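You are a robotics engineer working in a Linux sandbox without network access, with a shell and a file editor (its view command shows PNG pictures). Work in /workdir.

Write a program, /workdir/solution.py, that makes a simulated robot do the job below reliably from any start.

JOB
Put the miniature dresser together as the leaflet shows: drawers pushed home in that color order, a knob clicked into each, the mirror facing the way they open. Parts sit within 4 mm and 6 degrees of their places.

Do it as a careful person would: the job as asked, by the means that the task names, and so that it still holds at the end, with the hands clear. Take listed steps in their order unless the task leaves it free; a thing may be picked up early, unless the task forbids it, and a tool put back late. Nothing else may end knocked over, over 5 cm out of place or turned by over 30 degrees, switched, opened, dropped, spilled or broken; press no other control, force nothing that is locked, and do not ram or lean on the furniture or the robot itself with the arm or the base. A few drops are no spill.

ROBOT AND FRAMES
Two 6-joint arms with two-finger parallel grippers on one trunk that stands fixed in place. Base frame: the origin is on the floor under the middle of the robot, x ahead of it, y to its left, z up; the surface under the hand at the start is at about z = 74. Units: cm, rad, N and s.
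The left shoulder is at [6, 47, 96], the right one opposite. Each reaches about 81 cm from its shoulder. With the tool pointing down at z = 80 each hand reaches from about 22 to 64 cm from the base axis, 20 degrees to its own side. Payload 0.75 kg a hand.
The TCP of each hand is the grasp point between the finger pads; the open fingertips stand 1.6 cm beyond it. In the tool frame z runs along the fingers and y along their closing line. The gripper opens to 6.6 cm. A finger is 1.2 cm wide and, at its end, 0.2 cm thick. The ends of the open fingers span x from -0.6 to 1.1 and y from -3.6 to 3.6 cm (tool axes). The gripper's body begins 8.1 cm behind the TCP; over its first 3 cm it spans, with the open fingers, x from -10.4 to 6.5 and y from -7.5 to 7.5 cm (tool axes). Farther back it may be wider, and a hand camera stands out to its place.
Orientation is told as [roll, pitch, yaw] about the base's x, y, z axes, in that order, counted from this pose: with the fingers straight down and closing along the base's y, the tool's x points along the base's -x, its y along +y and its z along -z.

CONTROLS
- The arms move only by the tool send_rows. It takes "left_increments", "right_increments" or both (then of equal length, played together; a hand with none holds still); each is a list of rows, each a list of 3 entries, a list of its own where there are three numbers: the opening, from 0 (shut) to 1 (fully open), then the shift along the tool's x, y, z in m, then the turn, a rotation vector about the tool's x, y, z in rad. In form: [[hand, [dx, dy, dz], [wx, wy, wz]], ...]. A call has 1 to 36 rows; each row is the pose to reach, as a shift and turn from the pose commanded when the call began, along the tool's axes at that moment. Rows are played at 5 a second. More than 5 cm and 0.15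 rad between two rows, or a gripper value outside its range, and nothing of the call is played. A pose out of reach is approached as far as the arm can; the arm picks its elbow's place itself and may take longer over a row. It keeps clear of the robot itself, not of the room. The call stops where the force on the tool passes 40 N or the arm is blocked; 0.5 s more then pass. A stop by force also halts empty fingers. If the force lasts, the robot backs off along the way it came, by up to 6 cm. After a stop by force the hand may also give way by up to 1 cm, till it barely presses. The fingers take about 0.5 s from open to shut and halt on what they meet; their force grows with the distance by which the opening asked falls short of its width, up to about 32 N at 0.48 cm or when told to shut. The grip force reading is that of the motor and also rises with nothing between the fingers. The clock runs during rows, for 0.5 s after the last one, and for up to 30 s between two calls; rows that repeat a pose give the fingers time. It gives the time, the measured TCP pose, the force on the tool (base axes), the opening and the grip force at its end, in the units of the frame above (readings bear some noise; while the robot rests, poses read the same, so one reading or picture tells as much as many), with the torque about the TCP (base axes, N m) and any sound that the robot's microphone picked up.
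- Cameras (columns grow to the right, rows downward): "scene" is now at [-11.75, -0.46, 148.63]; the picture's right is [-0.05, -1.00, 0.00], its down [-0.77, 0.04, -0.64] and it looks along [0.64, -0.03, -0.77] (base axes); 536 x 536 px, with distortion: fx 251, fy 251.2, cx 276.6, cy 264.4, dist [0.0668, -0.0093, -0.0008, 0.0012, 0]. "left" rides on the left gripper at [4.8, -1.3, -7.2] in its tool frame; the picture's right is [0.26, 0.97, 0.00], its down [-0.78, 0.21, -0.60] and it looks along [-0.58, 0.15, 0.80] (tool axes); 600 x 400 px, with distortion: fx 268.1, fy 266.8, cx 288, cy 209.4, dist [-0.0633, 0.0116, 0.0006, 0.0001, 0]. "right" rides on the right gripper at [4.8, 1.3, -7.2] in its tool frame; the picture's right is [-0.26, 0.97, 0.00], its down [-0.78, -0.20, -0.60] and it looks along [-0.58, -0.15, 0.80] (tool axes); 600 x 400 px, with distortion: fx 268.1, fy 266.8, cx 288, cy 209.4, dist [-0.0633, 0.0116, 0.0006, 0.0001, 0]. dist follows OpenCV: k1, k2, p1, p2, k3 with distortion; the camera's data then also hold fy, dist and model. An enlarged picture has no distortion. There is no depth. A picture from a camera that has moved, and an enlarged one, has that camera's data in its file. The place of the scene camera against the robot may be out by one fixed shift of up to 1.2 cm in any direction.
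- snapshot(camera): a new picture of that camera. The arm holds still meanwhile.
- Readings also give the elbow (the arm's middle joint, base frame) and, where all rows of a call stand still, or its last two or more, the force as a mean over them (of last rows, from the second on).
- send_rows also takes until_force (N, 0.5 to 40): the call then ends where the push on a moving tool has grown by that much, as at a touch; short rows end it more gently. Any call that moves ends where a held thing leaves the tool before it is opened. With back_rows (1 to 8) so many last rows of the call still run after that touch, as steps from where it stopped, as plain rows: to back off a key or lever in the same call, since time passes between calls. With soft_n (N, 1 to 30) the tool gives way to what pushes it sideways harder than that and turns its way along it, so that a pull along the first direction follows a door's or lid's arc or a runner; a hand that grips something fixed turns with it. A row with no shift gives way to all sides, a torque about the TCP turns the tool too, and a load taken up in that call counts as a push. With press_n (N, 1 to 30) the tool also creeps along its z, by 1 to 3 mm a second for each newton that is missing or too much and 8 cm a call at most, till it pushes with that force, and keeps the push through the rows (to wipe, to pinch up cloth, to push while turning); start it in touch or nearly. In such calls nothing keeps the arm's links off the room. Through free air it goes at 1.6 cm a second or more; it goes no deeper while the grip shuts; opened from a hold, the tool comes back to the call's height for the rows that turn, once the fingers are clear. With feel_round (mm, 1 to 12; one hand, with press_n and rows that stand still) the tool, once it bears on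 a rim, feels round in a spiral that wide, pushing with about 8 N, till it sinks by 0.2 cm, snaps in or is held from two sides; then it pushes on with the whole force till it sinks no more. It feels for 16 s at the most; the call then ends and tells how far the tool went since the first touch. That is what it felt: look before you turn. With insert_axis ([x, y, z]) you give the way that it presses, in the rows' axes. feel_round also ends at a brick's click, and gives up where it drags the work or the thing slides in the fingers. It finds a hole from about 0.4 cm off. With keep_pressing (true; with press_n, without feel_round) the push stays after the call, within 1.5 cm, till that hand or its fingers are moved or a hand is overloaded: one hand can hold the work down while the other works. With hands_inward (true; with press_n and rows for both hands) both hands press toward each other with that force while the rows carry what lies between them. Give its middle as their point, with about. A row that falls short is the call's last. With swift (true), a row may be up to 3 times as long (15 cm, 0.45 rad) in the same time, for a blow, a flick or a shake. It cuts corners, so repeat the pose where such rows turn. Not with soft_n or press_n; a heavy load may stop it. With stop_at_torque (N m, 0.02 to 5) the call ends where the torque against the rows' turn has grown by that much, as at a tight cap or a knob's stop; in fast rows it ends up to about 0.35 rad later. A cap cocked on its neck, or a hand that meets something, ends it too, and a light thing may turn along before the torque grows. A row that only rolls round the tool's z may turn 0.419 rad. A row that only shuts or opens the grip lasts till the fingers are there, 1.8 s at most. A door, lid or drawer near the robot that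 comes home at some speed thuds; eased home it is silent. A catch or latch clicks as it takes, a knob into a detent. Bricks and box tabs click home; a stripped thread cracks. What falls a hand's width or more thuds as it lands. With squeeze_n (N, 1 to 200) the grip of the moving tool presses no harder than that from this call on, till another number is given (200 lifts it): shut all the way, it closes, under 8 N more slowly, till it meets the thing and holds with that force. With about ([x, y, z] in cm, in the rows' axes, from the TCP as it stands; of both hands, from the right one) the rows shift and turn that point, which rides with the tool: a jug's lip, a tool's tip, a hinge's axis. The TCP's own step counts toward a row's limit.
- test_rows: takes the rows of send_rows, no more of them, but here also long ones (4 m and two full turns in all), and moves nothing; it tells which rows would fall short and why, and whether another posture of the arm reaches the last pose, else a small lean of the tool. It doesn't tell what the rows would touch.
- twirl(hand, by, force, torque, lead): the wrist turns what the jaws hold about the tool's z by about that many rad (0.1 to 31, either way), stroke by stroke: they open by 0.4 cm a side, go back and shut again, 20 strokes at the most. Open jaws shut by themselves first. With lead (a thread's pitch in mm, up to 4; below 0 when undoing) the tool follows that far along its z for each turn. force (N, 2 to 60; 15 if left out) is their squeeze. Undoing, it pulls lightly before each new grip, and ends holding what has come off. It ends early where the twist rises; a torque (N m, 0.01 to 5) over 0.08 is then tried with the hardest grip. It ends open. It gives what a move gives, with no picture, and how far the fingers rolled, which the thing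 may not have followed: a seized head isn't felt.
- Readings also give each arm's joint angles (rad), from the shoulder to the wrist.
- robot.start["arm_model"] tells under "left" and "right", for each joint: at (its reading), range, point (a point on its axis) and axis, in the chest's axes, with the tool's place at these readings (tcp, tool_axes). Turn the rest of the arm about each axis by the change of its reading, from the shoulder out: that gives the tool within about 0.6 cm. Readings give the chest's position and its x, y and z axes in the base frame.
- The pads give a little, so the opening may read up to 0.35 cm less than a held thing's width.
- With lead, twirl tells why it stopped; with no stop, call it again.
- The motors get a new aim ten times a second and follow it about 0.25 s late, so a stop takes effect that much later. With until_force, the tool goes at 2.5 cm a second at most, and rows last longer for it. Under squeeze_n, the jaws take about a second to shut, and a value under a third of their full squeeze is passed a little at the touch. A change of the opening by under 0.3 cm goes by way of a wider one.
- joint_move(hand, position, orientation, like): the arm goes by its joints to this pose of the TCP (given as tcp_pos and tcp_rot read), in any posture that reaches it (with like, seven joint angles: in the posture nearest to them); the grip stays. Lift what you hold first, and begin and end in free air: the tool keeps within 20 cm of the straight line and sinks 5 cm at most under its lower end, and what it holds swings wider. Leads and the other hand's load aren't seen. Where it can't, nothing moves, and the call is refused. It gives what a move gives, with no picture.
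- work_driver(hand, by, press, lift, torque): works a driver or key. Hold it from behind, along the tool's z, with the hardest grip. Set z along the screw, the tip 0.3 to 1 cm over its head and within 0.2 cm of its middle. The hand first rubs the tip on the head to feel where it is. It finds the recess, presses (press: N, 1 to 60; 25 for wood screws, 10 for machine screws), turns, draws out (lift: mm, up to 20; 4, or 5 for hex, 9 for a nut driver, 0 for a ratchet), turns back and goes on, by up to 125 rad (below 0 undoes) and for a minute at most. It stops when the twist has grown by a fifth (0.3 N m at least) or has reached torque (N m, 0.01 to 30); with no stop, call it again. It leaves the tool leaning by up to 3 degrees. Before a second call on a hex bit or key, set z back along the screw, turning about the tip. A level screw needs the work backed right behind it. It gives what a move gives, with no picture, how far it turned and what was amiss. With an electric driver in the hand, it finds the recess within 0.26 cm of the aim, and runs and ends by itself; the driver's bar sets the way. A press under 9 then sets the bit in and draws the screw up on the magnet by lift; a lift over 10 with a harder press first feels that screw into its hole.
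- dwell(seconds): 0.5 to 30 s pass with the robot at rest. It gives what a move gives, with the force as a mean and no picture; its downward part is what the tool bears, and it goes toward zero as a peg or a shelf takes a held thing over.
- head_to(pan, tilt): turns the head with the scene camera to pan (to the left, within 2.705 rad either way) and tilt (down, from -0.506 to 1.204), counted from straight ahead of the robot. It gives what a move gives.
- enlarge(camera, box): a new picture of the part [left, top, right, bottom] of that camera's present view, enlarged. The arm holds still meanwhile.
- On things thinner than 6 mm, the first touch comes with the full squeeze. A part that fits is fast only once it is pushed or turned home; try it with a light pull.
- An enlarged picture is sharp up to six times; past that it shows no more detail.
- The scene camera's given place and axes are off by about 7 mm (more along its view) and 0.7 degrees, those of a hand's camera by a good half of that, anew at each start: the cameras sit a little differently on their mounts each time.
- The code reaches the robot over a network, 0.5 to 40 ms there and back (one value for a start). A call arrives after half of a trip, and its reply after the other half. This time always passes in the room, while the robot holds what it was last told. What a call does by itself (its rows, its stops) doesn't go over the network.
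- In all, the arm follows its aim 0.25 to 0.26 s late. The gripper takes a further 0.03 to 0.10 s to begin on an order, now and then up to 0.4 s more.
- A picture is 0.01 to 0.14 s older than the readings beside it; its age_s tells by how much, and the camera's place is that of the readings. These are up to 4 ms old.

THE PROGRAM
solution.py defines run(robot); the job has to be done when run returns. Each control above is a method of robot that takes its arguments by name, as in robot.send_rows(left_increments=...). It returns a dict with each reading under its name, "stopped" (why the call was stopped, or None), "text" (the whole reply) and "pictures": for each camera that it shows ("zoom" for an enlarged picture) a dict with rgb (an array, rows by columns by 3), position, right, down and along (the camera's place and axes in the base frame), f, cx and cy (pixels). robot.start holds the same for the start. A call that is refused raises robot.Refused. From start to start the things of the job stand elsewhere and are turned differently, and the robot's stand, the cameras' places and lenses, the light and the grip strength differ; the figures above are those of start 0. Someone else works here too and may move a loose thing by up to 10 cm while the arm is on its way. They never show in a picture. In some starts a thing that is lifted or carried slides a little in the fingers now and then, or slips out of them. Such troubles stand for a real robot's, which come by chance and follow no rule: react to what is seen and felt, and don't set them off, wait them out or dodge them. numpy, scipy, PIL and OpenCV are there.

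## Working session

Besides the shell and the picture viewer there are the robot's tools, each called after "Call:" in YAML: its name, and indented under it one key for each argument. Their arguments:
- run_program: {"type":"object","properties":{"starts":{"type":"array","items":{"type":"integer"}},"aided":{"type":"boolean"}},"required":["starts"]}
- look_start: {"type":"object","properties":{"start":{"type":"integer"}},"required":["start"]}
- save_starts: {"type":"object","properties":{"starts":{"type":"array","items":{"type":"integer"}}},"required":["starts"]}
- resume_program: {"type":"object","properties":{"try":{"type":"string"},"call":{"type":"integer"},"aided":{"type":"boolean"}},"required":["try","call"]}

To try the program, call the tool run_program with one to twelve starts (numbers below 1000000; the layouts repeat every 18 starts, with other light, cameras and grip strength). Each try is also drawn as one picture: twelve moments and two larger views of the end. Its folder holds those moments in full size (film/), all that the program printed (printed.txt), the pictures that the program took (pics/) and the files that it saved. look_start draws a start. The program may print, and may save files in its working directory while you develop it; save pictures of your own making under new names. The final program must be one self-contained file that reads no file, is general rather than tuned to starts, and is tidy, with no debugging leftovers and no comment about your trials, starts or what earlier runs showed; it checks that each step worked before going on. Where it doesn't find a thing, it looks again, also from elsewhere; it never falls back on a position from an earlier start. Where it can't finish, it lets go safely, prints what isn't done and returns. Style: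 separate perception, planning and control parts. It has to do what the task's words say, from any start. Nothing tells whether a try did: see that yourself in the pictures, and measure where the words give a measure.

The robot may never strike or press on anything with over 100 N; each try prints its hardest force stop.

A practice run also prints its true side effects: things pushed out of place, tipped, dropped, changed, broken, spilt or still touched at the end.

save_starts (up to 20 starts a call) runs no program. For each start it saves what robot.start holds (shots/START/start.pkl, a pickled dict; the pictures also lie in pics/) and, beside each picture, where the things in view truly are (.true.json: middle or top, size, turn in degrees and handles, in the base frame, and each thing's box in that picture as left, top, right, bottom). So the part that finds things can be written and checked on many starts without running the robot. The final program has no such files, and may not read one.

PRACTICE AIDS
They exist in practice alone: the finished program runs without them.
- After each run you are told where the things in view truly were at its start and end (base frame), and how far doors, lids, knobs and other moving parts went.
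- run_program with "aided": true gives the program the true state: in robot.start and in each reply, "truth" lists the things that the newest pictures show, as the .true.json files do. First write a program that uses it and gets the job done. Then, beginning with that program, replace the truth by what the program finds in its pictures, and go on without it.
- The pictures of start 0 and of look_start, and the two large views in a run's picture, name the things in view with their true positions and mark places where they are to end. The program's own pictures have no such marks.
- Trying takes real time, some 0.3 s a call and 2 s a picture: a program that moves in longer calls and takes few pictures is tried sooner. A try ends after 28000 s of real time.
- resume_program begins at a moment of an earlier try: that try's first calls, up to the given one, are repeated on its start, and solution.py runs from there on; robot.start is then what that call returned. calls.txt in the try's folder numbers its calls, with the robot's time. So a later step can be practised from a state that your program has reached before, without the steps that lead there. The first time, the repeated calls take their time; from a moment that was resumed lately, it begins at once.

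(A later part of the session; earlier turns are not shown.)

```bash
cd /workdir; for s in 26 25 30; do echo "#### $s"; grep -E '^==|^fit|FAIL|WIDE|STOP|plan' runs/025_start$s/trace.txt | cut -c1-190 | tail -64; done
```

```text
#### 26
== 0 get ready  #0 t=0 real=0
== 1 lay the carcass down  #31 t=59 real=97
   plan knob right last=True from [34. -4. 77.] along [-0.07  0.16 -0.98] to [ 37. -30.  78.] along [-0.16  0.07 -0.98] cam [ 0.91 -0.38 -0.17] 2.6s
   plan knob right last=True from [35.  0. 77.] along [ 0.12  0.12 -0.98] to [ 37. -35.  78.] along [-0.12  0.12 -0.99] cam [ 0.69 -0.7  -0.17] 2.3s
   plan knob right last=True from [39.  1. 77.] along [ 0.07  0.16 -0.98] to [ 32. -30.  78.] along [-0.16  0.06 -0.99] cam [ 0.91 -0.38 -0.17] 2.1s
   plan carcass right last=True from [47. -9. 89.] along [ 1.    0.05 -0.  ] to [37. -8. 83.] along [-0.02 -0.   -1.  ] cam [ 1.    0.   -0.02] 0.2s
== 2 fit shelf 1  #120 t=191 real=312
   plan shelf right last=True from [ 40. -18.  83.] along [-0.   -0.17 -0.98] to [31. -3. 83.] along [-0.02  0.17 -0.98] cam [-0.    0.99  0.17] 0.1s
== 3 fit shelf 2  #147 t=232 real=384
   plan shelf right last=True from [ 46. -19.  83.] along [ 0.    0.17 -0.98] to [35. -2. 83.] along [-0.02  0.17 -0.98] cam [0.   0.99 0.17] 0.1s
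== 4 fit shelf 3  #174 t=270 real=446
   plan shelf right last=True from [ 52. -19.  83.] along [ 0.    0.34 -0.94] to [40. -2. 83.] along [-0.02  0.34 -0.94] cam [0.   0.94 0.34] 0.1s
== 5 stand the carcass up  #203 t=310 real=510
   plan carcass right last=True from [34. -8. 83.] along [-0.28 -0.   -0.96] to [41. -8. 86.] along [ 0.97  0.   -0.26] cam [-0.26 -0.   -0.97] 0.2s
== 6 fit the top  #224 t=336 real=560
   plan top right last=False from [ 49. -34.  77.] along [-0. -0. -1.] to [28. -1. 77.] along [ 0.  0. -1.] cam [ 0.13 -0.99  0.  ] 2.2s
   plan top right last=True from [28. -2. 77.] along [-0.09  0.64 -0.77] to [ 47.  -3. 100.] along [-0.    0.64 -0.77] cam [ 0.   -0.77 -0.64] 0.2s
== 7 fit the cream drawer  #266 t=395 real=661
   plan cream left last=True from [49. 22. 84.] along [ 0.16 -0.07 -0.98] to [34. -2. 95.] along [ 0.99 -0.17 -0.  ] cam [ 0.17  0.99 -0.  ] 0.6s
== 8 fit the green drawer  #299 t=445 real=757
   plan green left last=True from [35. 31. 84.] along [-0.5   0.01 -0.87] to [34. -1. 90.] along [ 0.87 -0.49 -0.  ] cam [-0.49 -0.87  0.  ] 0.5s
== 9 fit the teal drawer  #336 t=506 real=871
   plan teal left last=True from [42. 33. 80.] along [ 0.01  0.77 -0.64] to [38. -7. 87.] along [ 0.64  0.01 -0.77] cam [0.77 0.01 0.64] 0.5s
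   #358 look l 0.64/277 0.90/275 hand 0.26 0.3 | teal q0.78 0.03 0.3 | carcass q0.93 0.10 0.3  6.2s WIDE
== 10 fit the blue drawer  #383 t=595 real=1025
   plan blue left last=False from [39. 12. 84.] along [-0.14 -0.11 -0.98] to [37. 20. 84.] along [-0.11  0.14 -0.98] cam [-0.6   0.78  0.17] 0.3s
   plan blue left last=True from [38. 15. 79.] along [ 0.56  0.43 -0.71] to [39.  3. 82.] along [ 0.71 -0.02 -0.71] cam [-0.71  0.02 -0.71] 0.4s
== 11 fit the cream drawer's knob  #437 t=678 real=1182
   plan knob right last=True from [ 27. -28.  77.] along [-0.17  0.   -0.98] to [39. -2. 94.] along [ 0.98  0.07 -0.16] cam [ 0.17 -0.38  0.91] 1.9s
   #439 look r FAIL hand 0.00 0.0 | knob q0.00 0.00 0.0  1.8s 
fit the cream drawer's knob: the knob is not where it was thought to be
== 11 fit the cream drawer's knob  #439 t=687 real=1194 c50
   plan knob right last=True from [ 38. -30.  78.] along [ 0. -0. -1.] to [39. -2. 95.] along [ 1. -0.  0.] cam [-0.   -0.38 -0.92] 2.2s
== 12 fit the green drawer's knob  #481 t=749 real=1315
   plan knob right last=True from [ 33. -30.  78.] along [-0.31  0.12 -0.94] to [39. -2. 90.] along [ 0.94  0.32 -0.13] cam [ 0.35 -0.87  0.36] 7.9s
== 13 fit the teal drawer's knob  #518 t=814 real=1443
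   plan knob right last=True from [ 38. -36.  78.] along [-0.24  0.59 -0.77] to [39. -2. 86.] along [ 0.76 -0.   -0.65] cam [ 0.65 -0.    0.76] 7.4s
== 14 fit the blue drawer's knob  #555 t=884 real=1605
fit the blue drawer's knob: no way to move the knob
== 14 fit the blue drawer's knob  #555 t=884 real=1608 c51
fit the blue drawer's knob: no way to move the knob
== 14 fit the blue drawer's knob  #560 t=889 real=1620 c52
fit the blue drawer's knob: no way to move the knob
== 14 fit the blue drawer's knob  #565 t=894 real=1632 c53
fit the blue drawer's knob: no way to move the knob
== 14 fit the blue drawer's knob  #570 t=900 real=1645 c54
fit the blue drawer's knob: no way to move the knob
== 14 fit the blue drawer's knob  #575 t=905 real=1655 c55
fit the blue drawer's knob: no way to move the knob
== 14 fit the blue drawer's knob  #580 t=910 real=1667 c56
fit the blue drawer's knob: no way to move the knob
== end #590 t=920 real=1683
#### 25
== 0 get ready  #0 t=0 real=0
== 1 lay the carcass down  #32 t=60 real=100
   plan cream left last=True from [33.  0. 84.] along [-0.   -0.17 -0.98] to [29. 30. 84.] along [-0.17  0.01 -0.98] cam [-0.98  0.04  0.17] 0.5s
   plan teal left last=True from [50. 13. 84.] along [ 0.19 -0.29 -0.94] to [27. 14. 84.] along [-0.02  0.34 -0.94] cam [-0.07  0.94  0.34] 1.0s
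   plan carcass right last=True from [45. -8. 86.] along [ 0.97  0.   -0.26] to [34. -7. 83.] along [-0.28 -0.   -0.96] cam [-0.96 -0.    0.28] 0.3s
== 2 fit shelf 1  #88 t=148 real=247
   plan shelf right last=True from [ 40. -18.  83.] along [ 0.   -0.17 -0.98] to [31. -2. 83.] along [-0.02  0.17 -0.98] cam [0.   0.98 0.17] 0.1s
== 3 fit shelf 2  #116 t=194 real=321
   plan shelf right last=True from [ 46. -19.  83.] along [-0.    0.17 -0.98] to [35. -2. 83.] along [-0.02  0.17 -0.98] cam [0.01 0.98 0.17] 0.1s
== 4 fit shelf 3  #149 t=239 real=400
   plan shelf right last=True from [ 52. -19.  83.] along [-0.    0.34 -0.94] to [40. -2. 83.] along [-0.02  0.34 -0.94] cam [0.01 0.94 0.34] 0.1s
== 5 stand the carcass up  #182 t=284 real=470
   plan carcass right last=True from [33. -7. 83.] along [-0.28  0.   -0.96] to [41. -7. 86.] along [ 0.97  0.   -0.26] cam [-0.26 -0.   -0.97] 0.2s
== 6 fit the top  #203 t=311 real=523
   plan top right last=False from [ 50. -32.  77.] along [-0. -0. -1.] to [ 48. -34.  77.] along [ 0.  0. -1.] cam [-0.  1.  0.] 0.2s
   plan top right last=True from [ 48. -35.  77.] along [ 0.    0.64 -0.77] to [47. -2. 99.] along [ 0.    0.64 -0.77] cam [0.   0.77 0.64] 0.2s
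== 7 fit the cream drawer  #249 t=366 real=617
   plan cream left last=True from [29. 31. 84.] along [-0.17  0.01 -0.99] to [34. -1. 95.] along [ 0.98 -0.18 -0.  ] cam [-0.18 -0.98  0.  ] 0.9s
== 8 fit the green drawer  #286 t=426 real=726
   plan green left last=False from [47. 30. 84.] along [ 0.18 -0.01 -0.98] to [43. 30. 84.] along [-0.17  0.01 -0.98] cam [-0.98  0.08  0.17] 3.7s
   plan green left last=True from [47. 28. 79.] along [ 0.05  0.71 -0.71] to [39.  4. 92.] along [ 0.71 -0.   -0.71] cam [-0.71  0.   -0.71] 1.4s
== 9 fit the teal drawer  #339 t=520 real=892
   plan teal left last=False from [26. 14. 84.] along [-0.    0.17 -0.98] to [27.  7. 84.] along [-0.14 -0.1  -0.98] cam [-0.82 -0.55  0.17] 0.8s
   plan teal right last=True from [23.  2. 79.] along [-0.39  0.59 -0.71] to [39. -7. 87.] along [ 0.71  0.02 -0.71] cam [-0.71 -0.02 -0.71] 0.3s
== 10 fit the blue drawer  #394 t=601 real=1042
   plan blue left last=True from [32. 18. 79.] along [ 0.21  0.68 -0.7 ] to [39. -7. 82.] along [ 0.71  0.02 -0.71] cam [-0.71 -0.02 -0.71] 0.3s
   #403 look l 0.83/353 0.84/443 hand 0.10 0.6 | blue q0.83 1.08 12.0 | carcass q0.82 0.10 0.2  5.5s WIDE
fit the blue drawer: the blue drawer sticks
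== 10 fit the blue drawer  #419 t=642 real=1126 c50
   plan blue left last=False from [ 26.  42. 110.] along [-0.04  0.07 -1.  ] to [33. 19. 79.] along [-0.75 -0.38 -0.54] cam [-0.49 -0.24  0.84] 0.1s
   plan blue left last=True from [33. 19. 79.] along [-0.63 -0.32 -0.71] to [40. -7. 82.] along [ 0.7   0.05 -0.71] cam [-0.71 -0.05 -0.71] 0.3s
== 11 fit the cream drawer's knob  #478 t=734 real=1296
   plan knob right last=True from [ 39. -28.  77.] along [ 0.07 -0.16 -0.98] to [39. -2. 94.] along [ 0.98  0.12 -0.16] cam [ 0.2  -0.37  0.91] 1.9s
== 12 fit the green drawer's knob  #519 t=796 real=1411
   plan knob right last=True from [ 35. -27.  77.] along [-0.    0.64 -0.77] to [39. -2. 90.] along [ 0.76  0.04 -0.65] cam [0.64 0.03 0.76] 7.3s
== 13 fit the teal drawer's knob  #560 t=864 real=1571
   plan knob right last=True from [ 43. -12.  77.] along [-0.    0.64 -0.77] to [40. -2. 86.] along [ 0.76  0.03 -0.64] cam [0.64 0.03 0.76] 1.9s
   #584 look r FAIL hand 0.00 0.0 | knob q0.00 0.00 0.0 | carcass q0.00 0.00 0.0 | teal q0.00 0.00 0.0  14.3s 
== 14 fit the blue drawer's knob  #609 t=950 real=1772
fit the blue drawer's knob: no way to move the knob
== 14 fit the blue drawer's knob  #609 t=950 real=1775 c51
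fit the blue drawer's knob: no way to move the knob
== 14 fit the blue drawer's knob  #614 t=954 real=1784 c52
fit the blue drawer's knob: no way to move the knob
== 14 fit the blue drawer's knob  #619 t=959 real=1792 c53
fit the blue drawer's knob: no way to move the knob
== 14 fit the blue drawer's knob  #624 t=963 real=1801 c54
fit the blue drawer's knob: no way to move the knob
== 14 fit the blue drawer's knob  #629 t=968 real=1811 c55
fit the blue drawer's knob: no way to move the knob
== 14 fit the blue drawer's knob  #634 t=974 real=1819 c56
fit the blue drawer's knob: no way to move the knob
== end #644 t=983 real=1834
#### 30
== 0 get ready  #0 t=0 real=0
== 1 lay the carcass down  #32 t=64 real=106
   plan blue left last=True from [38.  7. 84.] along [-0. -0. -1.] to [30. 18. 84.] along [ 0.  0. -1.] cam [0.04 1.   0.  ] 0.3s
   plan knob right last=True from [35. -1. 77.] along [ 0.07  0.16 -0.98] to [ 42. -25.  78.] along [-0.12  0.12 -0.98] cam [ 0.7  -0.7  -0.17] 2.4s
   plan carcass left last=False from [48.  3. 96.] along [ 0.11 -0.7  -0.71] to [42. -2. 96.] along [ 0.71  0.   -0.71] cam [-0.71 -0.   -0.71] 0.3s
   plan carcass left last=True from [48.  7. 90.] along [ 0.01 -1.    0.  ] to [44.  9. 83.] along [-0.02 -0.   -1.  ] cam [-1.   -0.    0.02] 0.6s
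== 2 fit shelf 1  #112 t=176 real=296
   plan shelf right last=True from [ 45. -14.  83.] along [ 0.    0.34 -0.94] to [37.  2. 83.] along [-0.02  0.34 -0.94] cam [0.   0.94 0.34] 0.1s
== 3 fit shelf 2  #145 t=221 real=371
   plan shelf right last=True from [ 51. -14.  82.] along [ 0.    0.5  -0.87] to [41.  2. 83.] along [-0.02  0.5  -0.87] cam [0.   0.87 0.5 ] 0.1s
== 4 fit shelf 3  #172 t=259 real=439
   plan shelf right last=True from [ 57. -14.  82.] along [ 0.    0.64 -0.77] to [46.  2. 83.] along [-0.02  0.64 -0.77] cam [0.   0.77 0.64] 0.1s
== 5 stand the carcass up  #212 t=314 real=535
   plan carcass left last=True from [39.  9. 83.] along [-0.28 -0.01 -0.96] to [41.  9. 86.] along [ 0.97  0.   -0.26] cam [-0.26 -0.   -0.97] 3.5s
== 6 fit the top  #233 t=345 real=592
   plan top right last=False from [ 53. -27.  77.] along [ 0.17 -0.   -0.98] to [ 53. -29.  77.] along [ 0.    0.17 -0.98] cam [0.02 0.98 0.17] 0.2s
   plan top right last=True from [ 53. -27.  77.] along [-0.01 -0.64 -0.77] to [ 47.   2. 100.] along [-0.    0.64 -0.77] cam [ 0.   -0.77 -0.64] 0.4s
== 7 fit the cream drawer  #277 t=410 real=704
   plan cream left last=True from [55. 18. 84.] along [ 0.01 -0.17 -0.98] to [34.  4. 95.] along [ 0.98 -0.18 -0.  ] cam [-0.18 -0.98  0.  ] 3.6s
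== 8 fit the green drawer  #317 t=486 real=843
   plan green left last=True from [42. 34. 80.] along [ 0.8  -0.17 -0.57] to [38. -2. 92.] along [ 0.57  0.   -0.82] cam [-0.82 -0.   -0.57] 0.4s
== 9 fit the teal drawer  #356 t=552 real=961
   plan teal left last=True from [57. 24. 80.] along [ 0.86  0.11 -0.5 ] to [38.  8. 87.] along [ 0.5   0.02 -0.87] cam [-0.87 -0.03 -0.5 ] 1.0s
== 10 fit the blue drawer  #398 t=623 real=1098
   plan blue left last=True from [33. 24. 79.] along [-0.7   0.03 -0.71] to [39.  7. 82.] along [ 0.71  0.04 -0.71] cam [-0.71 -0.04 -0.71] 0.4s
== 11 fit the cream drawer's knob  #436 t=682 real=1218
   plan knob right last=True from [ 32. -26.  77.] along [ 0.   -0.17 -0.98] to [39.  2. 94.] along [ 0.98  0.15 -0.16] cam [ 0.2  -0.36  0.91] 1.8s
== 12 fit the green drawer's knob  #482 t=753 real=1368
   plan knob right last=True from [ 36. -31.  77.] along [-0.46 -0.19 -0.87] to [40.  2. 91.] along [ 0.86  0.07 -0.5 ] cam [-0.5  -0.04 -0.86] 25.3s
== 13 fit the teal drawer's knob  #521 t=830 real=1542
   plan knob right last=True from [ 43. -26.  78.] along [-0.24  0.59 -0.77] to [40.  2. 86.] along [ 0.76  0.06 -0.65] cam [0.64 0.05 0.76] 6.3s
== 14 fit the blue drawer's knob  #561 t=903 real=1705
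   plan knob right last=False from [ 47. -22.  76.] along [-0.13 -0.   -0.99] to [ 54. -30.  76.] along [ 0.06  0.11 -0.99] cam [0.49 0.86 0.13] 3.7s
   plan knob right last=True from [ 54. -31.  76.] along [ 0.23  0.4  -0.89] to [40.  2. 81.] along [ 0.62  0.34 -0.71] cam [ 0.78 -0.19  0.59] 8.1s
== 15 fit the mirror  #615 t=1001 real=1861
   plan mirror right last=True from [ 39. -14.  81.] along [-0.01  0.87 -0.5 ] to [ 48.   1. 105.] along [-0.07  0.86 -0.5 ] cam [-0.03  0.5   0.87] 0.1s
== end #643 t=1042 real=1934
```

```bash
cd /workdir; grep -A22 '^== 9 fit the teal drawer  #313' runs/025_start21/trace.txt | cut -c1-220; ls runs/025_start21 | grep -E '^[ls]03[12]'; cat dev/ld.py; cat dev/sh.py
```

```text
== 9 fit the teal drawer  #313 t=500 real=846
   plan teal left last=True from [49.  4. 82.] along [ 0.51 -0.37 -0.78] to [36. -7. 85.] along [ 0.79 -0.48 -0.38] cam [-0.43 -0.88  0.22] 0.7s
   #315 look l 0.88/236 hand 0.05 0.4 | teal q0.88 0.03 0.1  1.9s 
   #317 STOP stopped in row 1 (left hand): the held thing left the tool; the commanded pose is now the measured one
   #317 fingers (0,) -> 0.00
fit the teal drawer: the fingers missed the teal
== 9 fit the teal drawer  #317 t=511 real=860 c50
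   #318 fingers (6.2,) -> 6.20
   #325 survey missing [] moved [('teal', 7.8)] 13.6s
fit the teal drawer: no way to move the teal
== 9 fit the teal drawer  #325 t=521 real=884 c51
   #330 survey missing [] moved [] 3.0s
fit the teal drawer: no way to move the teal
== 9 fit the teal drawer  #330 t=535 real=895 c52
   #335 survey missing [] moved [] 3.1s
fit the teal drawer: no way to move the teal
== 9 fit the teal drawer  #335 t=537 real=900 c53
   #340 survey missing [] moved [] 3.1s
fit the teal drawer: no way to move the teal
== 9 fit the teal drawer  #340 t=540 real=906 c54
   #345 survey missing [] moved [] 3.6s
fit the teal drawer: no way to move the teal
== 9 fit the teal drawer  #345 t=543 real=913 c55
l0315.jpg
l0315.pk
s0313.jpg
s0313.pk
s0325.jpg
s0325.pk
# offline: loads all of src + tail; helpers to load logged looks/surveys/checkpoints
import glob,sys,json,os
for _f in sorted(glob.glob('/workdir/src/*.py'))+['/workdir/dev/tail.py']:
    _s=open(_f).read()
    if _f.endswith('tail.py'): _s=_s[:_s.index('def wrap_method')]
    exec(compile(_s,_f,'exec'))
print=_print
def rd(r): return sorted(glob.glob('/workdir/runs/'+r+'*'))[0]
def ck(r,k): return loads(pickle.load(open(f'{rd(r)}/c{k:02d}.pk','rb'))[1])
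class Replay:
    def __init__(s,pics): s.pics=[dict(p,rgb=cv2.imdecode(p['rgb'],1)) for p in pics]
    def snapshot(s,camera): return {'pictures':{camera:s.pics.pop(0)}}
    def enlarge(s,camera,box): return {'pictures':{'zoom':s.pics.pop(0)}}
def lk(r,n):
    "-> job, arm, freedoms, args, kwargs, truth; job.worker.eyes.look(arm,freedoms,*args,**kwargs) replays it"
    global _ROBOT
    b,pics,truth=pickle.load(open(f'{rd(r)}/l{n:04d}.pk','rb')); _ROBOT=Replay(pics); return (*loads(b),truth)
def sv(r,n):
    "-> job, view, truth"
    b,pics,truth=pickle.load(open(f'{rd(r)}/s{n:04d}.pk','rb')); job=loads(b); E=job.worker.eyes
    return job,View(Replay(pics).pics[0],E.camera,E.palette),truth
def sheet(ims,cols,out='/workdir/v/a.png',sc=1):
    H=max(i.shape[0] for i in ims); W=max(i.shape[1] for i in ims)
    ims=[cv2.copyMakeBorder(i,0,H-i.shape[0],0,W-i.shape[1],0) for i in ims]
    while len(ims)%cols: ims.append(np.zeros((H,W,3),np.uint8))
    im=np.vstack([np.hstack(ims[i:i+cols]) for i in range(0,len(ims),cols)])
    cv2.imwrite(out,cv2.resize(im,None,fx=sc,fy=sc,interpolation=cv2.INTER_AREA))
TOPPED=CARCASS
Scene.cluttered=np.zeros(Scene.CELLS.shape[:2],bool); Scene.clutter=[]
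# usage: sh.py RUN cols scale n1 n2 ...  -> v/a.png of logged overlays
import sys,glob,cv2,numpy as np
d=sorted(glob.glob('/workdir/runs/'+sys.argv[1]+'*'))[0]; cols=int(sys.argv[2]); sc=float(sys.argv[3]); ims=[]
for n in sys.argv[4:]:
    i=cv2.imread(glob.glob(f'{d}/?{int(n):04d}.jpg')[0]); cv2.putText(i,n,(5,22),0,.8,(0,255,255),2); ims.append(i)
H=max(i.shape[0] for i in ims); W=max(i.shape[1] for i in ims)
ims=[cv2.copyMakeBorder(i,0,H-i.shape[0],0,W-i.shape[1],0) for i in ims]
while len(ims)%cols: ims.append(np.zeros((H,W,3),np.uint8))
cv2.imwrite('/workdir/v/a.png',cv2.resize(np.vstack([np.hstack(ims[i:i+cols]) for i in range(0,len(ims),cols)]),None,fx=sc,fy=sc,interpolation=cv2.INTER_AREA))
```

```bash
cd /workdir; cat src/d_finding.py; cat src/b_shapes.py
```

```text
# ======================================================================================
# Perception: colours, and finding the parts
# ======================================================================================

class Palette:
    """Tells how much a colour looks like a material, with the bench top as the white balance."""

    BENCH_RGB = np.array([170.0, 152.0, 105.0])
    # For each material: (log brightness, log red/green, log green/blue) from dark to bright, and the two spreads.
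    TONES = {
        BENCH: ([(4.3, 0.14, 0.42), (4.9, 0.11, 0.35), (5.15, 0.10, 0.33)], (0.025, 0.04)),
        MAHOGANY: ([(2.6, 0.7, 0.4), (3.4, 0.62, 0.59), (4.0, 0.48, 0.44), (4.55, 0.38, 0.3)], (0.06, 0.11)),
        OAK: ([(3.1, 0.4, 0.72), (4.0, 0.34, 0.79), (4.8, 0.22, 0.54), (5.1, 0.19, 0.5)], (0.035, 0.07)),
        COPPER: ([(2.4, 0.36, 0.1), (2.8, 0.72, 0.32), (3.2, 0.82, 0.64), (3.5, 0.71, 0.84), (3.9, 0.62, 0.77), (4.45, 0.47, 0.53),
                  (5.2, 0.39, 0.44)], (0.05, 0.11)),
        CREAM: ([(3.6, 0.05, 0.16), (4.2, 0.07, 0.26), (5.4, 0.03, 0.21), (5.7, 0.02, 0.16)], (0.025, 0.04)),
        GREEN: ([(3.3, -0.26, 0.46), (4.3, -0.22, 0.42), (5.4, -0.2, 0.27)], (0.035, 0.06)),
        TEAL: ([(2.7, -0.75, 0.1), (3.8, -1.0, 0.14), (5.0, -0.82, 0.05)], (0.14, 0.06)),
        BLUE: ([(2.5, -0.2, -0.3), (3.4, -0.44, -0.39), (4.8, -0.45, -0.36)], (0.06, 0.06)),
        ROBOT: ([(2.3, 0.0, 0.07), (4.3, 0.0, 0.07)], (0.07, 0.1)),
        HOLE: ([(2.2, 0.4, 0.15), (3.9, 0.2, 0.3)], (0.5, 0.5)),
        GLASS: ([(4.3, 0.08, 0.32), (5.2, 0.0, 0.18)], (0.06, 0.1)),
        STEEL: ([(2.7, 0.05, 0.4), (5.3, 0.15, 0.4)], (0.2, 0.3)),
        UNKNOWN: ([(2.0, 0.0, 0.0), (6.0, 0.0, 0.0)], (9.0, 9.0)),
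    }
    LEVELS = np.arange(2.0, 6.0, 0.05)

    def __init__(self, bench_rgb):
        self.gain = (self.BENCH_RGB / bench_rgb).astype(np.float32)
        self.table = np.zeros((len(self.TONES), len(self.LEVELS), 5), np.float32)
        for material, (knots, spreads) in self.TONES.items():
            levels, reds, greens = np.array(knots).T
            grain = 1.5 / np.exp(self.LEVELS)
            beyond = (self.LEVELS - np.clip(self.LEVELS, levels[0], levels[-1])) / 0.15
            self.table[material] = np.c_[np.interp(self.LEVELS, levels, reds), np.interp(self.LEVELS, levels, greens),
                                         np.hypot(spreads[0], grain), np.hypot(spreads[1], grain), beyond ** 2]

    def likeness(self, colours, material, tolerance=1.0):
        logs = np.log(colours * self.gain + 8)
        level = np.clip((logs.mean(-1) - self.LEVELS[0]) / 0.05, 0, len(self.LEVELS) - 1).astype(int)
        red, green, red_spread, green_spread, beyond = np.moveaxis(self.table[material, level], -1, 0)
        miss = ((logs[..., 0] - logs[..., 1] - red) / red_spread) ** 2 + ((logs[..., 1] - logs[..., 2] - green) / green_spread) ** 2
        clipped = colours.max(-1) > 246
        miss = np.where(clipped, miss / 6, miss) + np.where(clipped & (material == CREAM), 0, beyond)
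        return np.exp(-0.25 * np.maximum(miss / tolerance ** 2 - 2, 0))

    @classmethod
    def of_bench(cls, colours):
        """The palette for a set of colours of which the bench top makes up the largest part."""
        logs = np.log(colours + 8) @ np.array([[1, -1, 0], [0, 1, -1], [0.1, 0.1, 0.1]]).T
        logs, colours = (values[(logs[:, 0] > -0.05) & (logs[:, 1] > 0.1)] for values in (logs, colours))
        if len(logs) < 40:
            return None
        near = np.linalg.norm(logs[::len(logs) // 200 + 1, None] - logs, axis=2) < 0.06
        return cls(np.median(colours[near[near.sum(1).argmax()]], 0))


def pixel_grid(low, high, step):
    return np.stack(np.meshgrid(np.arange(low[0], high[0], step), np.arange(low[1], high[1], step)), -1).astype(float)


def stitch(pictures):
    """One wide picture from enlarged pictures of the same camera."""
    f = pictures[0]["f"]
    corners = np.array([(np.array([(0, 0), p["rgb"].shape[1::-1]]) - (p["cx"], p["cy"])) * f / p["f"] for p in pictures])
    low, high = np.ceil([corners[:, 0, 0].min(), corners[:, 0, 1].max()]), np.floor([corners[:, 1, 0].max(), corners[:, 1, 1].min()])
    width, height = (high - low).astype(int)
    nearest = np.abs(np.arange(width)[:, None] + low[0] - corners[:, :, 0].mean(1)).argmin(1)
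    rgb = np.zeros((height, width, 3), np.uint8)
    for k, p in enumerate(pictures):
        scale = p["f"] / f
        warp = np.c_[np.eye(2) * scale, (low + 0.5) * scale + (p["cx"] - 0.5, p["cy"] - 0.5)]
        tile = cv2.warpAffine(np.asarray(p["rgb"]), warp, (width, height), flags=cv2.INTER_CUBIC | cv2.WARP_INVERSE_MAP, borderMode=cv2.BORDER_REPLICATE)
        rgb[:, nearest == k] = tile[:, nearest == k]
    return {"rgb": rgb, "f": f, "cx": -low[0], "cy": -low[1]}


def resting(shape, up, yaw, spot, level=TABLE):
    """The pose of a shape that rests with its own direction `up` upward and its middle over the spot."""
    rotation = turn(Z * yaw) @ frame(up, X if abs(up[0]) < 0.5 else Y)[:3, :3].T
    middle = rotation @ shape.centre
    return pose(rotation, (spot[0] - middle[0], spot[1] - middle[1], level - (shape.hull @ rotation[2]).min()))


def holder_places(holder):
    return [holder.world @ shift(x, y, HOLDER_HEIGHT) for x, y in HOLDER_HOLES]


def sliding(node, shifts, yaw, slack=0.02, lean=0.0):
    """The freedom of a thing that rests on the bench. The standing carcass is set upright; if touched, it may lean."""
    world = node.world
    if node.shape is not CARCASS or world[2, 2] < 0.98:
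        return Freedom(node, (shifts, shifts, slack), (5 * slack, 5 * slack, yaw))
    node.put(resting(CARCASS, Z, heading(world[:, 0]), world[:2, 3]))
    return Freedom(node, (shifts, shifts, slack), (5 * slack + lean, 5 * slack + lean / 2, yaw), node.world, apply(node.world, (0, LEG_Y, 0)))


def coverage(view, body, scenery):
    """How well the colours suit a body's visible faces, and what share of the body is in sight."""
    pixels, depths = view.project(apply(body.world, body.shape.hull))
    if depths.min() < 1:
        pixels = np.array([(0, 0), view.size])
    low, high = pixels.min(0), pixels.max(0)
    grid = pixel_grid(low, high, max(1.0, math.sqrt(np.prod(high - low) / 500))).reshape(-1, 2)
    eye, rays = view.camera.world[:3, 3], view.rays(grid)
    distance, owner, material, _ = cast(eye, rays, [body])
    whole = (owner == 0).sum()
    shown = np.flatnonzero((owner == 0) & view.inside(grid))
    shown = shown[cast(eye, rays[shown], [other for other in scenery if other is not body])[0] > distance[shown] - 0.05]
    if len(shown) < 8:
        return 0.0, 0.0
    colours = view.sample(grid[shown, None])[:, 0]
    return float(np.average(view.palette.likeness(colours, material[shown], 1.4), weights=lit(colours))), len(shown) / whole


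def quality(fit, *bodies):
    """From 0 to 1: how well edges and colours bear fitted bodies out, in the views that show enough of them."""
    scores, weights = [], []
    for view, body in itertools.product(fit.views, bodies):
        (edges, strokes), (colours, shown) = fit.match(body, view), coverage(view, body, fit.scenery)
        if strokes > 2.5 and shown > 0.12:
            scores.append(edges * (0.45 + 0.55 * colours))
            weights.append(strokes * shown)
    return float(np.average(scores, weights=weights)) if scores else None


class Search:
    """Looks in one view for parts whose place is not known, among the things that are."""

    FAIR, SURE = 0.62, 0.72

    def __init__(self, view, scenery):
        self.view, self.scenery = view, scenery

    def seeds(self, shape, count, near=None, reach=None):
        """Pixels with much of a shape's colour that no known thing accounts for, on the bench or near a point."""
        view, stride = self.view, 3
        grid = pixel_grid((0, 0), view.size // stride, 1) * stride + (stride - 1) / 2
        evidence = np.max([view.material_map(stride, paint) for paint in shape.paints], 0)
        evidence = evidence * (1 - view.material_map(stride, BENCH) * (view.small(stride).max(2) < 246))
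        spots = view.on_level(grid.reshape(-1, 2), TABLE + min(shape.radius / 2, 7))
        ends = {body.shape: body.world[0, 3] for body in self.scenery}
        allowed = (view.on_level(grid.reshape(-1, 2), TABLE)[:, 0] > ends[WORKTOP]) & (spots[:, 0] < ends.get(SILL, 68) + 2) & (np.abs(spots[:, 1]) < 62)
        if near is not None:
            allowed &= np.linalg.norm(spots[:, :2] - near[:2], axis=1) < reach + shape.radius
        evidence = evidence * (allowed.reshape(evidence.shape) & (evidence > 0.2))
        ids, eye = np.flatnonzero(evidence), view.camera.world[:3, 3]
        expected = cast(eye, view.rays(grid.reshape(-1, 2)[ids]), self.scenery)[2]
        suits = view.palette.likeness(view.small(stride).reshape(-1, 3)[ids], expected, 1.4)
        evidence.flat[ids] *= np.where(np.isin(expected, (UNKNOWN, BENCH)), 1, 1 - suits)
        if not evidence.any():
            return
        size = shape.radius * view.f / np.median(np.linalg.norm(spots[evidence.ravel() > 0] - eye, axis=1)) / stride
        density = cv2.GaussianBlur(evidence, (0, 0), 0.45 * size)
        if shape.radius < 3:
            density -= cv2.GaussianBlur(evidence, (0, 0), 1.6 * size)
        for _ in range(count):
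            row, column = np.unravel_index(density.argmax(), density.shape)
            if density[row, column] < 0.04:
                return
            yield grid[row, column]
            cv2.circle(density, (int(column), int(row)), int(0.9 * size) + 1, 0, -1)

    def levels(self, shape, seed):
        """The heights that a shape seen at this pixel may rest on."""
        eye = self.view.camera.world[:3, 3]
        rays = self.view.rays(seed + pixel_grid((-1, -1), (2, 2), 1).reshape(-1, 2) * 0.4 * shape.radius * self.view.f / (eye[2] - TABLE))
        distance, owner, material, normal = cast(eye, rays, self.scenery)
        heights = np.round(eye[2] + rays[:, 2] * distance, 1)[(normal[:, 2] > 0.95) & ~np.isin(material, (ROBOT, UNKNOWN, BENCH))]
        return sorted({TABLE, *(height for height in heights if (np.abs(heights - height) < 0.2).sum() > 4)})

    def poses(self, shape, seed, stances):
        """Every resting pose that puts the shape's middle on this pixel, and a knob's places in the holder."""
        for (up, period), level in itertools.product(stances, self.levels(shape, seed)):
            height = apply(resting(shape, up, 0, (0, 0), level), shape.centre)[2]
            spot = self.view.on_level(seed, height)[0]
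            for yaw in range(0, max(period, 1), 15 if shape.radius > 3 else 30):
                yield resting(shape, up, math.radians(yaw), spot, level)
        for holder in (body for body in self.scenery if shape is KNOB and body.shape is HOLDER):
            for place in holder_places(holder):
                if norm(self.view.on_level(seed, place[2, 3] + 1)[0] - place[:3, 3]) < 2.5:
                    yield place

    def plausible(self, part):
        """A factor for a fitted pose: lower where it overlaps another thing, higher in a hole of the holder."""
        others = [body for body in self.scenery if body.shape.pieces[0].material != ROBOT]
        for holder in (body for body in others if part.shape is KNOB and body.shape is HOLDER):
            if part.world[2, 2] > 0.9 and min(norm(place[:3, 3] - part.world[:3, 3]) for place in holder_places(holder)) < 0.3:
                return 1.1
        depth = Obstacles(others).distance(apply(part.world, np.vstack([part.shape.hull, part.shape.centre]))).min()
        return 1.0 if depth > -0.3 else 0.8

    def best(self, part, poses, riders=(), fits=6, extra=()):
        """Sweep the view from each pose, fit the likeliest ones, leave the part at the best and give its quality."""
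        view, bodies, trials = self.view, [part, *riders], []
        scenery = self.scenery + bodies
        for candidate in poses:
            part.put(candidate)
            size = part.shape.radius * view.f / norm(part.middle - view.camera.world[:3, 3])
            outlines = [o for o in (Outline(view, body, scenery, 70) for body in bodies) if len(o.edge) > 3]
            for score, step in sweep(outlines, 0.6 * size + 4, int(np.clip(size / 20, 1, 4)), 2) if outlines else ():
                pixel = view.project(part.middle)[0] + step
                trials.append((score, shift(*(view.on_level(pixel, part.middle[2])[0] - part.middle)) @ candidate, size))
        best = (0.0, part.world)
        for _, candidate, size in sorted(trials, key=lambda trial: -trial[0])[:fits]:
            part.put(candidate)
            reach = int(np.clip(size / 7, 4, 18))
            fit = Fit([view], bodies, [sliding(part, 0.12 * part.shape.radius, 9), *extra], scenery).run((reach, max(4, reach // 2)))
            score = np.mean([quality(fit, body) or 0.0 for body in bodies]) * self.plausible(part)
            best = max(best, (score, part.world), key=lambda entry: entry[0])
            fit.set(0 * fit.values)
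        part.put(best[1])
        return best[0]

    def find(self, part, near=None, reach=None, unusual=False, tries=4):
        """Put the part where the view shows it best; the quality of that, or 0 if it is not to be seen."""
        shape, best = part.shape, (0.0, part.world)
        stances = shape.stances if unusual else shape.stances[:shape.usual]
        for seed in self.seeds(shape, tries, near, reach):
            score = self.best(part, self.poses(shape, seed, stances), fits=5 + len(stances))
            best = max(best, (score, part.world), key=lambda entry: entry[0])
            if score > self.SURE:
                break
        part.put(best[1])
        return best[0]


CLUTTER_HEIGHT = 7.5


class Scene:
    """What is known of the things on the bench. Only the things listed in `known` have a place."""

    CELLS = np.stack(np.meshgrid(np.arange(12.5, 68), np.arange(-59.5, 60), indexing="ij"), -1)

    def __init__(self):
        self.bench, self.sill, self.rack, self.holder, self.carcass, self.top, self.mirror = (
            Frame(shift(16, 0, TABLE), None, shape) for shape in (WORKTOP, SILL, RACK, HOLDER, CARCASS, TOP, MIRROR))
        self.shelves = [Frame(np.eye(4), None, SHELF) for _ in GROOVES]
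        self.drawers = [Frame(np.eye(4), None, shape) for shape in DRAWERS]
        self.knobs = [Frame(np.eye(4), None, KNOB) for _ in DRAWERS]
        self.parts = [*self.drawers, self.carcass, self.top, self.holder, *self.shelves, self.mirror, *self.knobs]
        self.known = [self.bench]
        self.bare, self.cluttered = np.zeros((2, *self.CELLS.shape[:2]), bool)
        self.clutter = []

    def loose(self):
        """The known things that neither a hand nor the carcass holds."""
        return [part for part in self.parts if part in self.known and part.parent is None]

    def solids(self):
        """All that a hand has to keep off."""
        return self.known + self.clutter + [Frame(LEAFLETS_ON_SILL, self.sill, LEAFLETS)] * (self.sill in self.known)
< truncated lines 256-301 >
....3, 2, 0.03)], scenery).solve()
            score = quality(fit, *bodies)
            if score is None or score < Search.FAIR - 0.1:
                fit.set(0 * fit.values)
                if score is not None:
                    self.forget(part)

    def search(self, view, robot, parts=None, unusual=False):
        """Look for the missing parts; those in front first, as they hide the others."""
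        for needed in (Search.SURE, Search.FAIR):
            hopeless = set()
            for part in parts or self.parts:
                if part not in self.known and part.parent is None and part.shape not in hopeless:
                    before = part.world
                    if Search(view, self.known + robot).find(part, unusual=unusual) > needed:
                        self.remember(part)
                    else:
                        part.put(before)
                        hopeless.add(part.shape)

    def map_bench(self, view, robot):
        """Note where the bench is bare or bears a part that can be taken away, and where other things lie on it."""
        points, grid = np.insert(self.CELLS, 2, TABLE, -1), self.bare.shape
        pixels, eye = view.project(points)[0], view.camera.world[:3, 3]
        open_bench = (cast(eye, unit(points - eye).reshape(-1, 3), self.known + robot)[2] == BENCH).reshape(grid)
        shown = cv2.erode((open_bench & view.inside(pixels)).astype(np.uint8), np.ones((3, 3))).astype(bool)
        colours = view.sample(pixels)
        wooden = view.palette.likeness(colours, BENCH, 2.5) > 0.4
        logs, bright = np.log(colours + 8), (colours * view.palette.gain / Palette.BENCH_RGB).mean(-1) > 0.55
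        counted = (shown & wooden & bright).astype(np.float32)[..., None]
        miss = logs - cv2.blur(logs * counted, (15, 15)) / (cv2.blur(counted, (15, 15))[..., None] + 1e-6)
        plain = wooden & (np.abs(miss[..., 0] - miss[..., 2]) < 0.13) & (np.abs(miss.mean(-1)) < 0.2)
        covered = Obstacles([part for part in self.loose() if part is not self.holder]).distance(points + 0.5 * Z) < 2.5
        self.bare |= (shown & wooden) | covered
        front, right = ((self.bare.mean(axis) > 0.3).argmax() + 3 for axis in (1, 0))
        on_bench = (self.CELLS >= self.CELLS[front, right]).all(-1) & (points[..., 0] < self.sill.world[0, 3] - 2)
        self.cluttered = np.where(shown, ~plain & on_bench, self.cluttered) & ~covered
        self.clutter = []
        patches = cv2.morphologyEx(self.cluttered.astype(np.uint8), cv2.MORPH_CLOSE, np.ones((3, 3), np.uint8))
        for column, row, columns, rows, area in cv2.connectedComponentsWithStats(patches)[2][1:]:
            if area > max(5, rows * columns / 5) and min(rows, columns) > 2:
                patch = block((0, rows), (0, columns), (0, min(CLUTTER_HEIGHT, max(rows, columns))), UNKNOWN)
                self.clutter.append(Frame(shift(*self.CELLS[row, column] - 0.5, TABLE), None, Shape("clutter", [patch])))

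    def room_at(self, points):
        """How far these points are, in plan, from anything that is not known to be bare bench."""
        room = cv2.distanceTransform(np.pad(self.bare & (Obstacles(self.clutter).distance(np.insert(self.CELLS, 2, TABLE, -1)) > 0), 1).astype(np.uint8), cv2.DIST_L2, 5) - 0.5
        cells = np.clip(np.rint(points[..., :2] - self.CELLS[0, 0]).astype(int) + 1, 0, np.array(room.shape) - 1)
        return room[cells[..., 0], cells[..., 1]]


# ======================================================================================
# Shapes of the parts
# ======================================================================================

UNKNOWN, BENCH, MAHOGANY, OAK, COPPER, CREAM, GREEN, TEAL, BLUE, ROBOT, HOLE, GLASS, STEEL = range(13)


class Piece:
    """A convex solid swept between two outlines, with its face planes and its edges."""

    def __init__(self, lower, upper, material, round_sides=False, rims=(True, True)):
        lower, upper = np.asarray(lower, float), np.asarray(upper, float)
        self.material, self.points = material, np.vstack([lower, upper])
        self.centre = self.points.mean(0)
        self.radius = np.linalg.norm(self.points - self.centre, axis=1).max()
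        after, above = np.roll(lower, -1, 0), np.roll(upper, -1, 0)
        cap = np.cross(lower - lower.mean(0), after - lower.mean(0)).sum(0)
        normals = unit(np.vstack([np.cross(above - lower, upper - after), cap, cap]))
        anchors = np.vstack([(lower + after + upper + above) / 4, lower.mean(0), upper.mean(0)])
        normals *= np.sign(((anchors - self.centre) * normals).sum(1))[:, None]
        self.normals, self.offsets = normals, (normals * anchors).sum(1)
        sides, count = normals[:-2], len(lower)
        before = np.roll(sides, 1, 0)
        smooth = (sides * before).sum(1) > (0.0 if round_sides else 0.85)
        edges = [(lower, upper, sides, before, smooth)]
        for ring, following, normal, sharp in ((lower, after, normals[-2], rims[0]), (upper, above, normals[-1], rims[1])):
            if sharp:
                edges.append((ring, following, sides, np.tile(normal, (count, 1)), np.zeros(count, bool)))
        self.edges = [np.concatenate(column) for column in zip(*edges)]


def prism(outline, axis, low, high, material, **options):
    """An outline in the two other axes (in rising order), drawn out along an axis."""
    outline = np.asarray(outline, float)
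    return Piece(np.insert(outline, axis, low, 1), np.insert(outline, axis, high, 1), material, **options)


def block(xs, ys, zs, material):
    return prism([(xs[0], ys[0]), (xs[1], ys[0]), (xs[1], ys[1]), (xs[0], ys[1])], 2, zs[0], zs[1], material)


def ellipse(a, b, centre=(0, 0), count=16):
    angles = (np.arange(count) + 0.5) * 2 * np.pi / count
    return np.c_[np.cos(angles) * a, np.sin(angles) * b] + centre


def rounded(half_x, half_y, radius, centre=(0, 0), steps=3):
    corners = [(1, 1), (-1, 1), (-1, -1), (1, -1)]
    return np.array([(sx * (half_x - radius) + radius * math.cos(a), sy * (half_y - radius) + radius * math.sin(a))
                     for k, (sx, sy) in enumerate(corners)
                     for a in (k + np.arange(steps + 1) / steps) * np.pi / 2]) + centre


def lathe(profile, material, centre=(0, 0), count=16):
    """A turned solid about a vertical axis; the profile lists (height, radius)."""
    rings = [np.insert(ellipse(r, r, centre, count), 2, z, 1) for z, r in profile]
    return [Piece(rings[k], rings[k + 1], material, round_sides=True)
            for k in range(len(rings) - 1) if profile[k + 1][0] > profile[k][0]]


def mark(outline, axis, level, outward, material=HOLE):
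    """A hole or an inlay, drawn as a film on a face."""
    return prism(outline, axis, level - 0.01 * outward, level + 0.004 * outward, material, round_sides=True, rims=(False, True))


def balance(points, up):
    """The direction, near the given one, that points up when these points have come to rest on a level."""
    planes, centre = ConvexHull(points).equations, (points.min(0) + points.max(0)) / 2
    for _ in range(2):
        up = -planes[(planes[:, :3] @ up / (planes[:, :3] @ centre + planes[:, 3])).argmax(), :3]
    return up


class Shape:
    """The pieces that a camera sees, and the boxes (low corner, high corner) that a hand must keep off.

    A stance is a way of resting on the bench: the shape's own direction that then points up, and the
    angle after which it looks the same again when it is turned on the spot. The usual stances come first.
    """

    def __init__(self, name, pieces, boxes=None, stances=(), usual=1, paints=None):
        self.name, self.pieces, self.usual = name, pieces, usual
        self.paints = paints or (pieces[0].material,)
        self.points = np.vstack([piece.points for piece in pieces])
        self.low, self.high = self.points.min(0), self.points.max(0)
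        self.centre, self.radius = (self.low + self.high) / 2, norm(self.high - self.low) / 2
        self.hull = self.points[ConvexHull(self.points).vertices]
        self.stances = [(balance(self.hull, np.asarray(up, float)), period) for up, period in stances]
        self.boxes = np.array([(self.low, self.high)] if boxes is None else boxes, float)
        self.edges = [np.concatenate(column) for column in zip(*(piece.edges for piece in pieces))]


# The carcass stands on its origin; x runs across it, y toward its back.
WALL_IN, WALL_OUT, FRONT, BACK, FLOOR, CROWN = 5.42, 6.3, -4.75, 4.27, 4.28, 22.58
GROOVES, GROOVE_WIDTH = (8.8, 13.5, 18.2), 0.62
BAYS = (6.27, 10.98, 15.68, 20.38)
DOWELS = [(x, y) for x in (-5.86, 5.86) for y in (-2.85, 2.85)]
DEPTH, DRAWER_PLAY, LEG_Y, OVERHANG = 8.9, 0.5, 4.16, 0.7
BOSS_Y, BOSS_TOP, PLATE = 1.15, 2.4, 0.79
PEG, TAB = 0.79, 1.2
COLOUR_ORDER = (("cream", CREAM), ("green", GREEN), ("teal", TEAL), ("blue", BLUE))


def carcass_shape():
    pieces = [prism(rounded(6.68, 5.08, 0.3, steps=1), 2, 3.56, FLOOR, MAHOGANY),
              block((-WALL_OUT, WALL_OUT), (BACK, BACK + 0.5), (FLOOR, CROWN), OAK)]
    cuts = [FLOOR] + [z + way * GROOVE_WIDTH / 2 for z in GROOVES for way in (-1, 1)] + [CROWN]
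    leg = [(0, 0.6), (0.37, 0.75), (0.79, 0.5), (2.16, 0.91), (2.88, 0.63), (3.56, 0.89)]
    for side in (-1, 1):
        pieces.append(block((side * 5.83, side * WALL_OUT), (FRONT, BACK), (FLOOR, CROWN), MAHOGANY))
        pieces += [block((side * WALL_IN, side * 5.83), (FRONT, BACK), cuts[k:k + 2], MAHOGANY) for k in (0, 2, 4, 6)]
        for y in (-LEG_Y, LEG_Y):
            pieces += lathe(leg, MAHOGANY, (side * 5.6, y), 10)
    for spot in DOWELS:
        pieces += lathe([(CROWN, 0.31), (CROWN + 0.4, 0.31), (CROWN + 0.77, 0.14)], OAK, spot, 10)
    return Shape("carcass", pieces, [((-6.7, -5.1, 0), (6.7, 5.1, FLOOR)), ((-WALL_OUT, BACK, FLOOR), (WALL_OUT, BACK + 0.5, CROWN)),
                                     ((-WALL_OUT, FRONT, FLOOR), (-WALL_IN, BACK, CROWN + 0.5)),
                                     ((WALL_IN, FRONT, FLOOR), (WALL_OUT, BACK, CROWN + 0.5))],
                 stances=[(up, 360) for up in (Z, -Y, X, -X, Y)], paints=(MAHOGANY, OAK))


def drawer_shape(name, paint):
    """The origin is the middle of the front; the axes are those of the carcass."""
    pieces = [block((-5.3, 5.3), (0, 0.9), (-2, 2), paint), mark(ellipse(0.33, 0.33, count=12), 1, 0, -1),
              block((-5.2, 5.2), (0.9, 8.6), (-1.99, -1.59), OAK), block((-5, 5), (8.48, DEPTH), (-1.8, 1.69), paint)]
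    pieces += [block((side * 5.2, side * 4.8), (0.9, 8.6), (-1.59, 1.7), paint) for side in (-1, 1)]
    boxes = [((-5.3, 0, -2), (5.3, 0.9, 2)), ((-5.2, 0, -2), (5.2, DEPTH, -1.6)), ((-5.2, 8.5, -2), (5.2, DEPTH, 1.7)),
             ((-5.2, 0, -2), (-4.8, DEPTH, 1.7)), ((4.8, 0, -2), (5.2, DEPTH, 1.7))]
    return Shape(name, pieces, boxes, stances=[(up, 360) for up in (-Y, Z, -Z, X, -X, Y)])


def top_shape():
    pieces = [prism(rounded(7, 5.45, 0.5), 2, 0, PLATE, MAHOGANY),
              prism(rounded(3.48, 1.15, 0.45, (0, BOSS_Y)), 2, PLATE, BOSS_TOP, MAHOGANY),
              mark(rounded(1.67, 0.32, 0.3, (0, BOSS_Y)), 2, BOSS_TOP, 1)]
    pieces += [mark(ellipse(0.34, 0.34, spot, 12), 2, level, way) for spot in DOWELS for level, way in ((PLATE, 1), (0, -1))]
    return Shape("top", pieces, [((-7, -5.45, 0), (7, 5.45, PLATE)), ((-3.5, BOSS_Y - 1.15, PLATE), (3.5, BOSS_Y + 1.15, BOSS_TOP))],
                 stances=[(Z, 360), ((0, -0.3, -1), 360), (-Z, 360)])


def mirror_shape():
    """The origin is the end of the tab; the glass faces -y."""
    centre = (0, 4.63)
    return Shape("mirror", [prism(ellipse(2.9, 3.47, centre, 32), 1, -0.355, 0.355, COPPER),
                            mark(ellipse(2.29, 2.83, centre, 32), 1, -0.355, -1, GLASS),
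                            block((-2, 2), (-0.355, 0.355), (TAB, 2.0), COPPER), block((-1.5, 1.5), (-0.2, 0.2), (0, TAB), COPPER)],
                 stances=[(-Y, 360), (Y, 360)], usual=2)


def knob_shape():
    """The origin is where the peg meets the flange."""
    return Shape("knob", lathe([(-PEG, 0.195), (0.1 - PEG, 0.297), (0, 0.297)], STEEL, count=12)
                 + lathe([(0, 0.65), (0.2, 0.65), (0.41, 0.4), (0.71, 0.4), (0.91, 0.856), (1.72, 0.856), (1.97, 0.61)], COPPER, count=20),
                 stances=[(Z, 0), (-Z, 0), ((1, 0, -0.1), 360)], usual=3, paints=(COPPER,))


# Where the parts belong: in the carcass's frame, and for a knob in its drawer's.
SHELF_SEATS = [shift(0, BACK - DEPTH / 2, z) for z in GROOVES]
DRAWER_SEATS = [shift(0, BACK - DEPTH, z) for z in reversed(BAYS)]
TOP_SEAT, MIRROR_SEAT, KNOB_SEAT = shift(z=CROWN), shift(0, BOSS_Y + 0.1, CROWN + BOSS_TOP - TAB), spin(X, np.pi / 2)

HOLDER_HOLES, HOLDER_HEIGHT = [(x, y) for x in (-2.5, 2.5) for y in (-2.5, 2.5)], 1.2
RACK_SLOTS, RACK_HEIGHT = (-8.88, -2.88, 3.12, 9.12), 1.6
EDGE_BEFORE_RACK, SILL_BEHIND_RACK, SILL_HEIGHT = 20.5, 14.6, 11.0

CARCASS, TOP, MIRROR, KNOB = carcass_shape(), top_shape(), mirror_shape(), knob_shape()
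DRAWERS = [drawer_shape(name, paint) for name, paint in COLOUR_ORDER]
SHELF = Shape("shelf", [prism(rounded(5.75, DEPTH / 2, 0.23, steps=1), 2, -0.25, 0.25, OAK)], stances=[(Z, 180)])
RACK = Shape("rack", [block((-10.47, 10.47), (-6.6, 6.6), (0, RACK_HEIGHT), OAK)], stances=[(Z, 360)])
HOLDER = Shape("holder", [block((-4.19, 4.19), (-4.19, 4.19), (0, HOLDER_HEIGHT), OAK)]
               + [mark(ellipse(0.34, 0.34, spot, 12), 2, HOLDER_HEIGHT, 1) for spot in HOLDER_HOLES], stances=[(Z, 90)])
# The bench has its origin on its front edge, the window sill on the bench under its lip. Leaflets lean on it, left of the rack.
WORKTOP = Shape("bench", [block((0, 54), (-90, 90), (-3, 0), BENCH)], [((-3, -120, -10), (70, 120, 0))])
SILL = Shape("sill", [block((0, 16), (-100, 22), (SILL_HEIGHT - 1.2, SILL_HEIGHT), UNKNOWN)],
             [((0, -120, SILL_HEIGHT - 1.2), (30, 120, SILL_HEIGHT)), ((2, -120, 0), (30, 120, SILL_HEIGHT))])
LEAFLETS, LEAFLETS_ON_SILL = Shape("leaflets", [block((0, 15), (9.5, 120), (0, 30), UNKNOWN)]), shift(z=SILL_HEIGHT) @ spin(Y, 0.26)

# The hand, in the tool frame. A finger's sections are (z, lowest x, highest x, inner y, outer y).
FINGER_SECTIONS = np.array([(1.59, -0.18, 0.85, 0.0, 0.1), (-2.68, -1.65, 1.67, 0.4, 2.1), (-5.5, -2.65, 2.43, 0.68, 2.74), (-8.1, -2.2, 2.4, 0.7, 2.8)])
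PINCH = np.array([0.33, 0.0, 1.6])


def finger_shape(side):
    rings = [[(a, side * i, z), (b, side * i, z), (b, side * o, z), (a, side * o, z)] for z, a, b, i, o in FINGER_SECTIONS]
    return Shape("finger", [Piece(rings[k], rings[k + 1], ROBOT) for k in range(len(rings) - 1)])


FINGERS = {side: finger_shape(side) for side in (-1, 1)}
PALM = Shape("palm", [prism([(-1.8, -7.7), (1.8, -7.7), (3.2, 0), (1.8, 7.7), (-1.8, 7.7), (-3.2, 0)], 2, -11.2, -8.1, ROBOT),
                      block((-3, 3), (-3, 3), (-21, -11.2), ROBOT), block((-10.6, -3), (-2.6, 2.6), (-16, -10), ROBOT)])
LENS = Shape("lens", [block((-1.3, 1.3), (-1.3, 3.0), (-2.4, -0.3), ROBOT)])
LIMB = Shape("limb", [block((-3.5, 3.5), (-3.5, 3.5), (-3, 33), ROBOT)])
```

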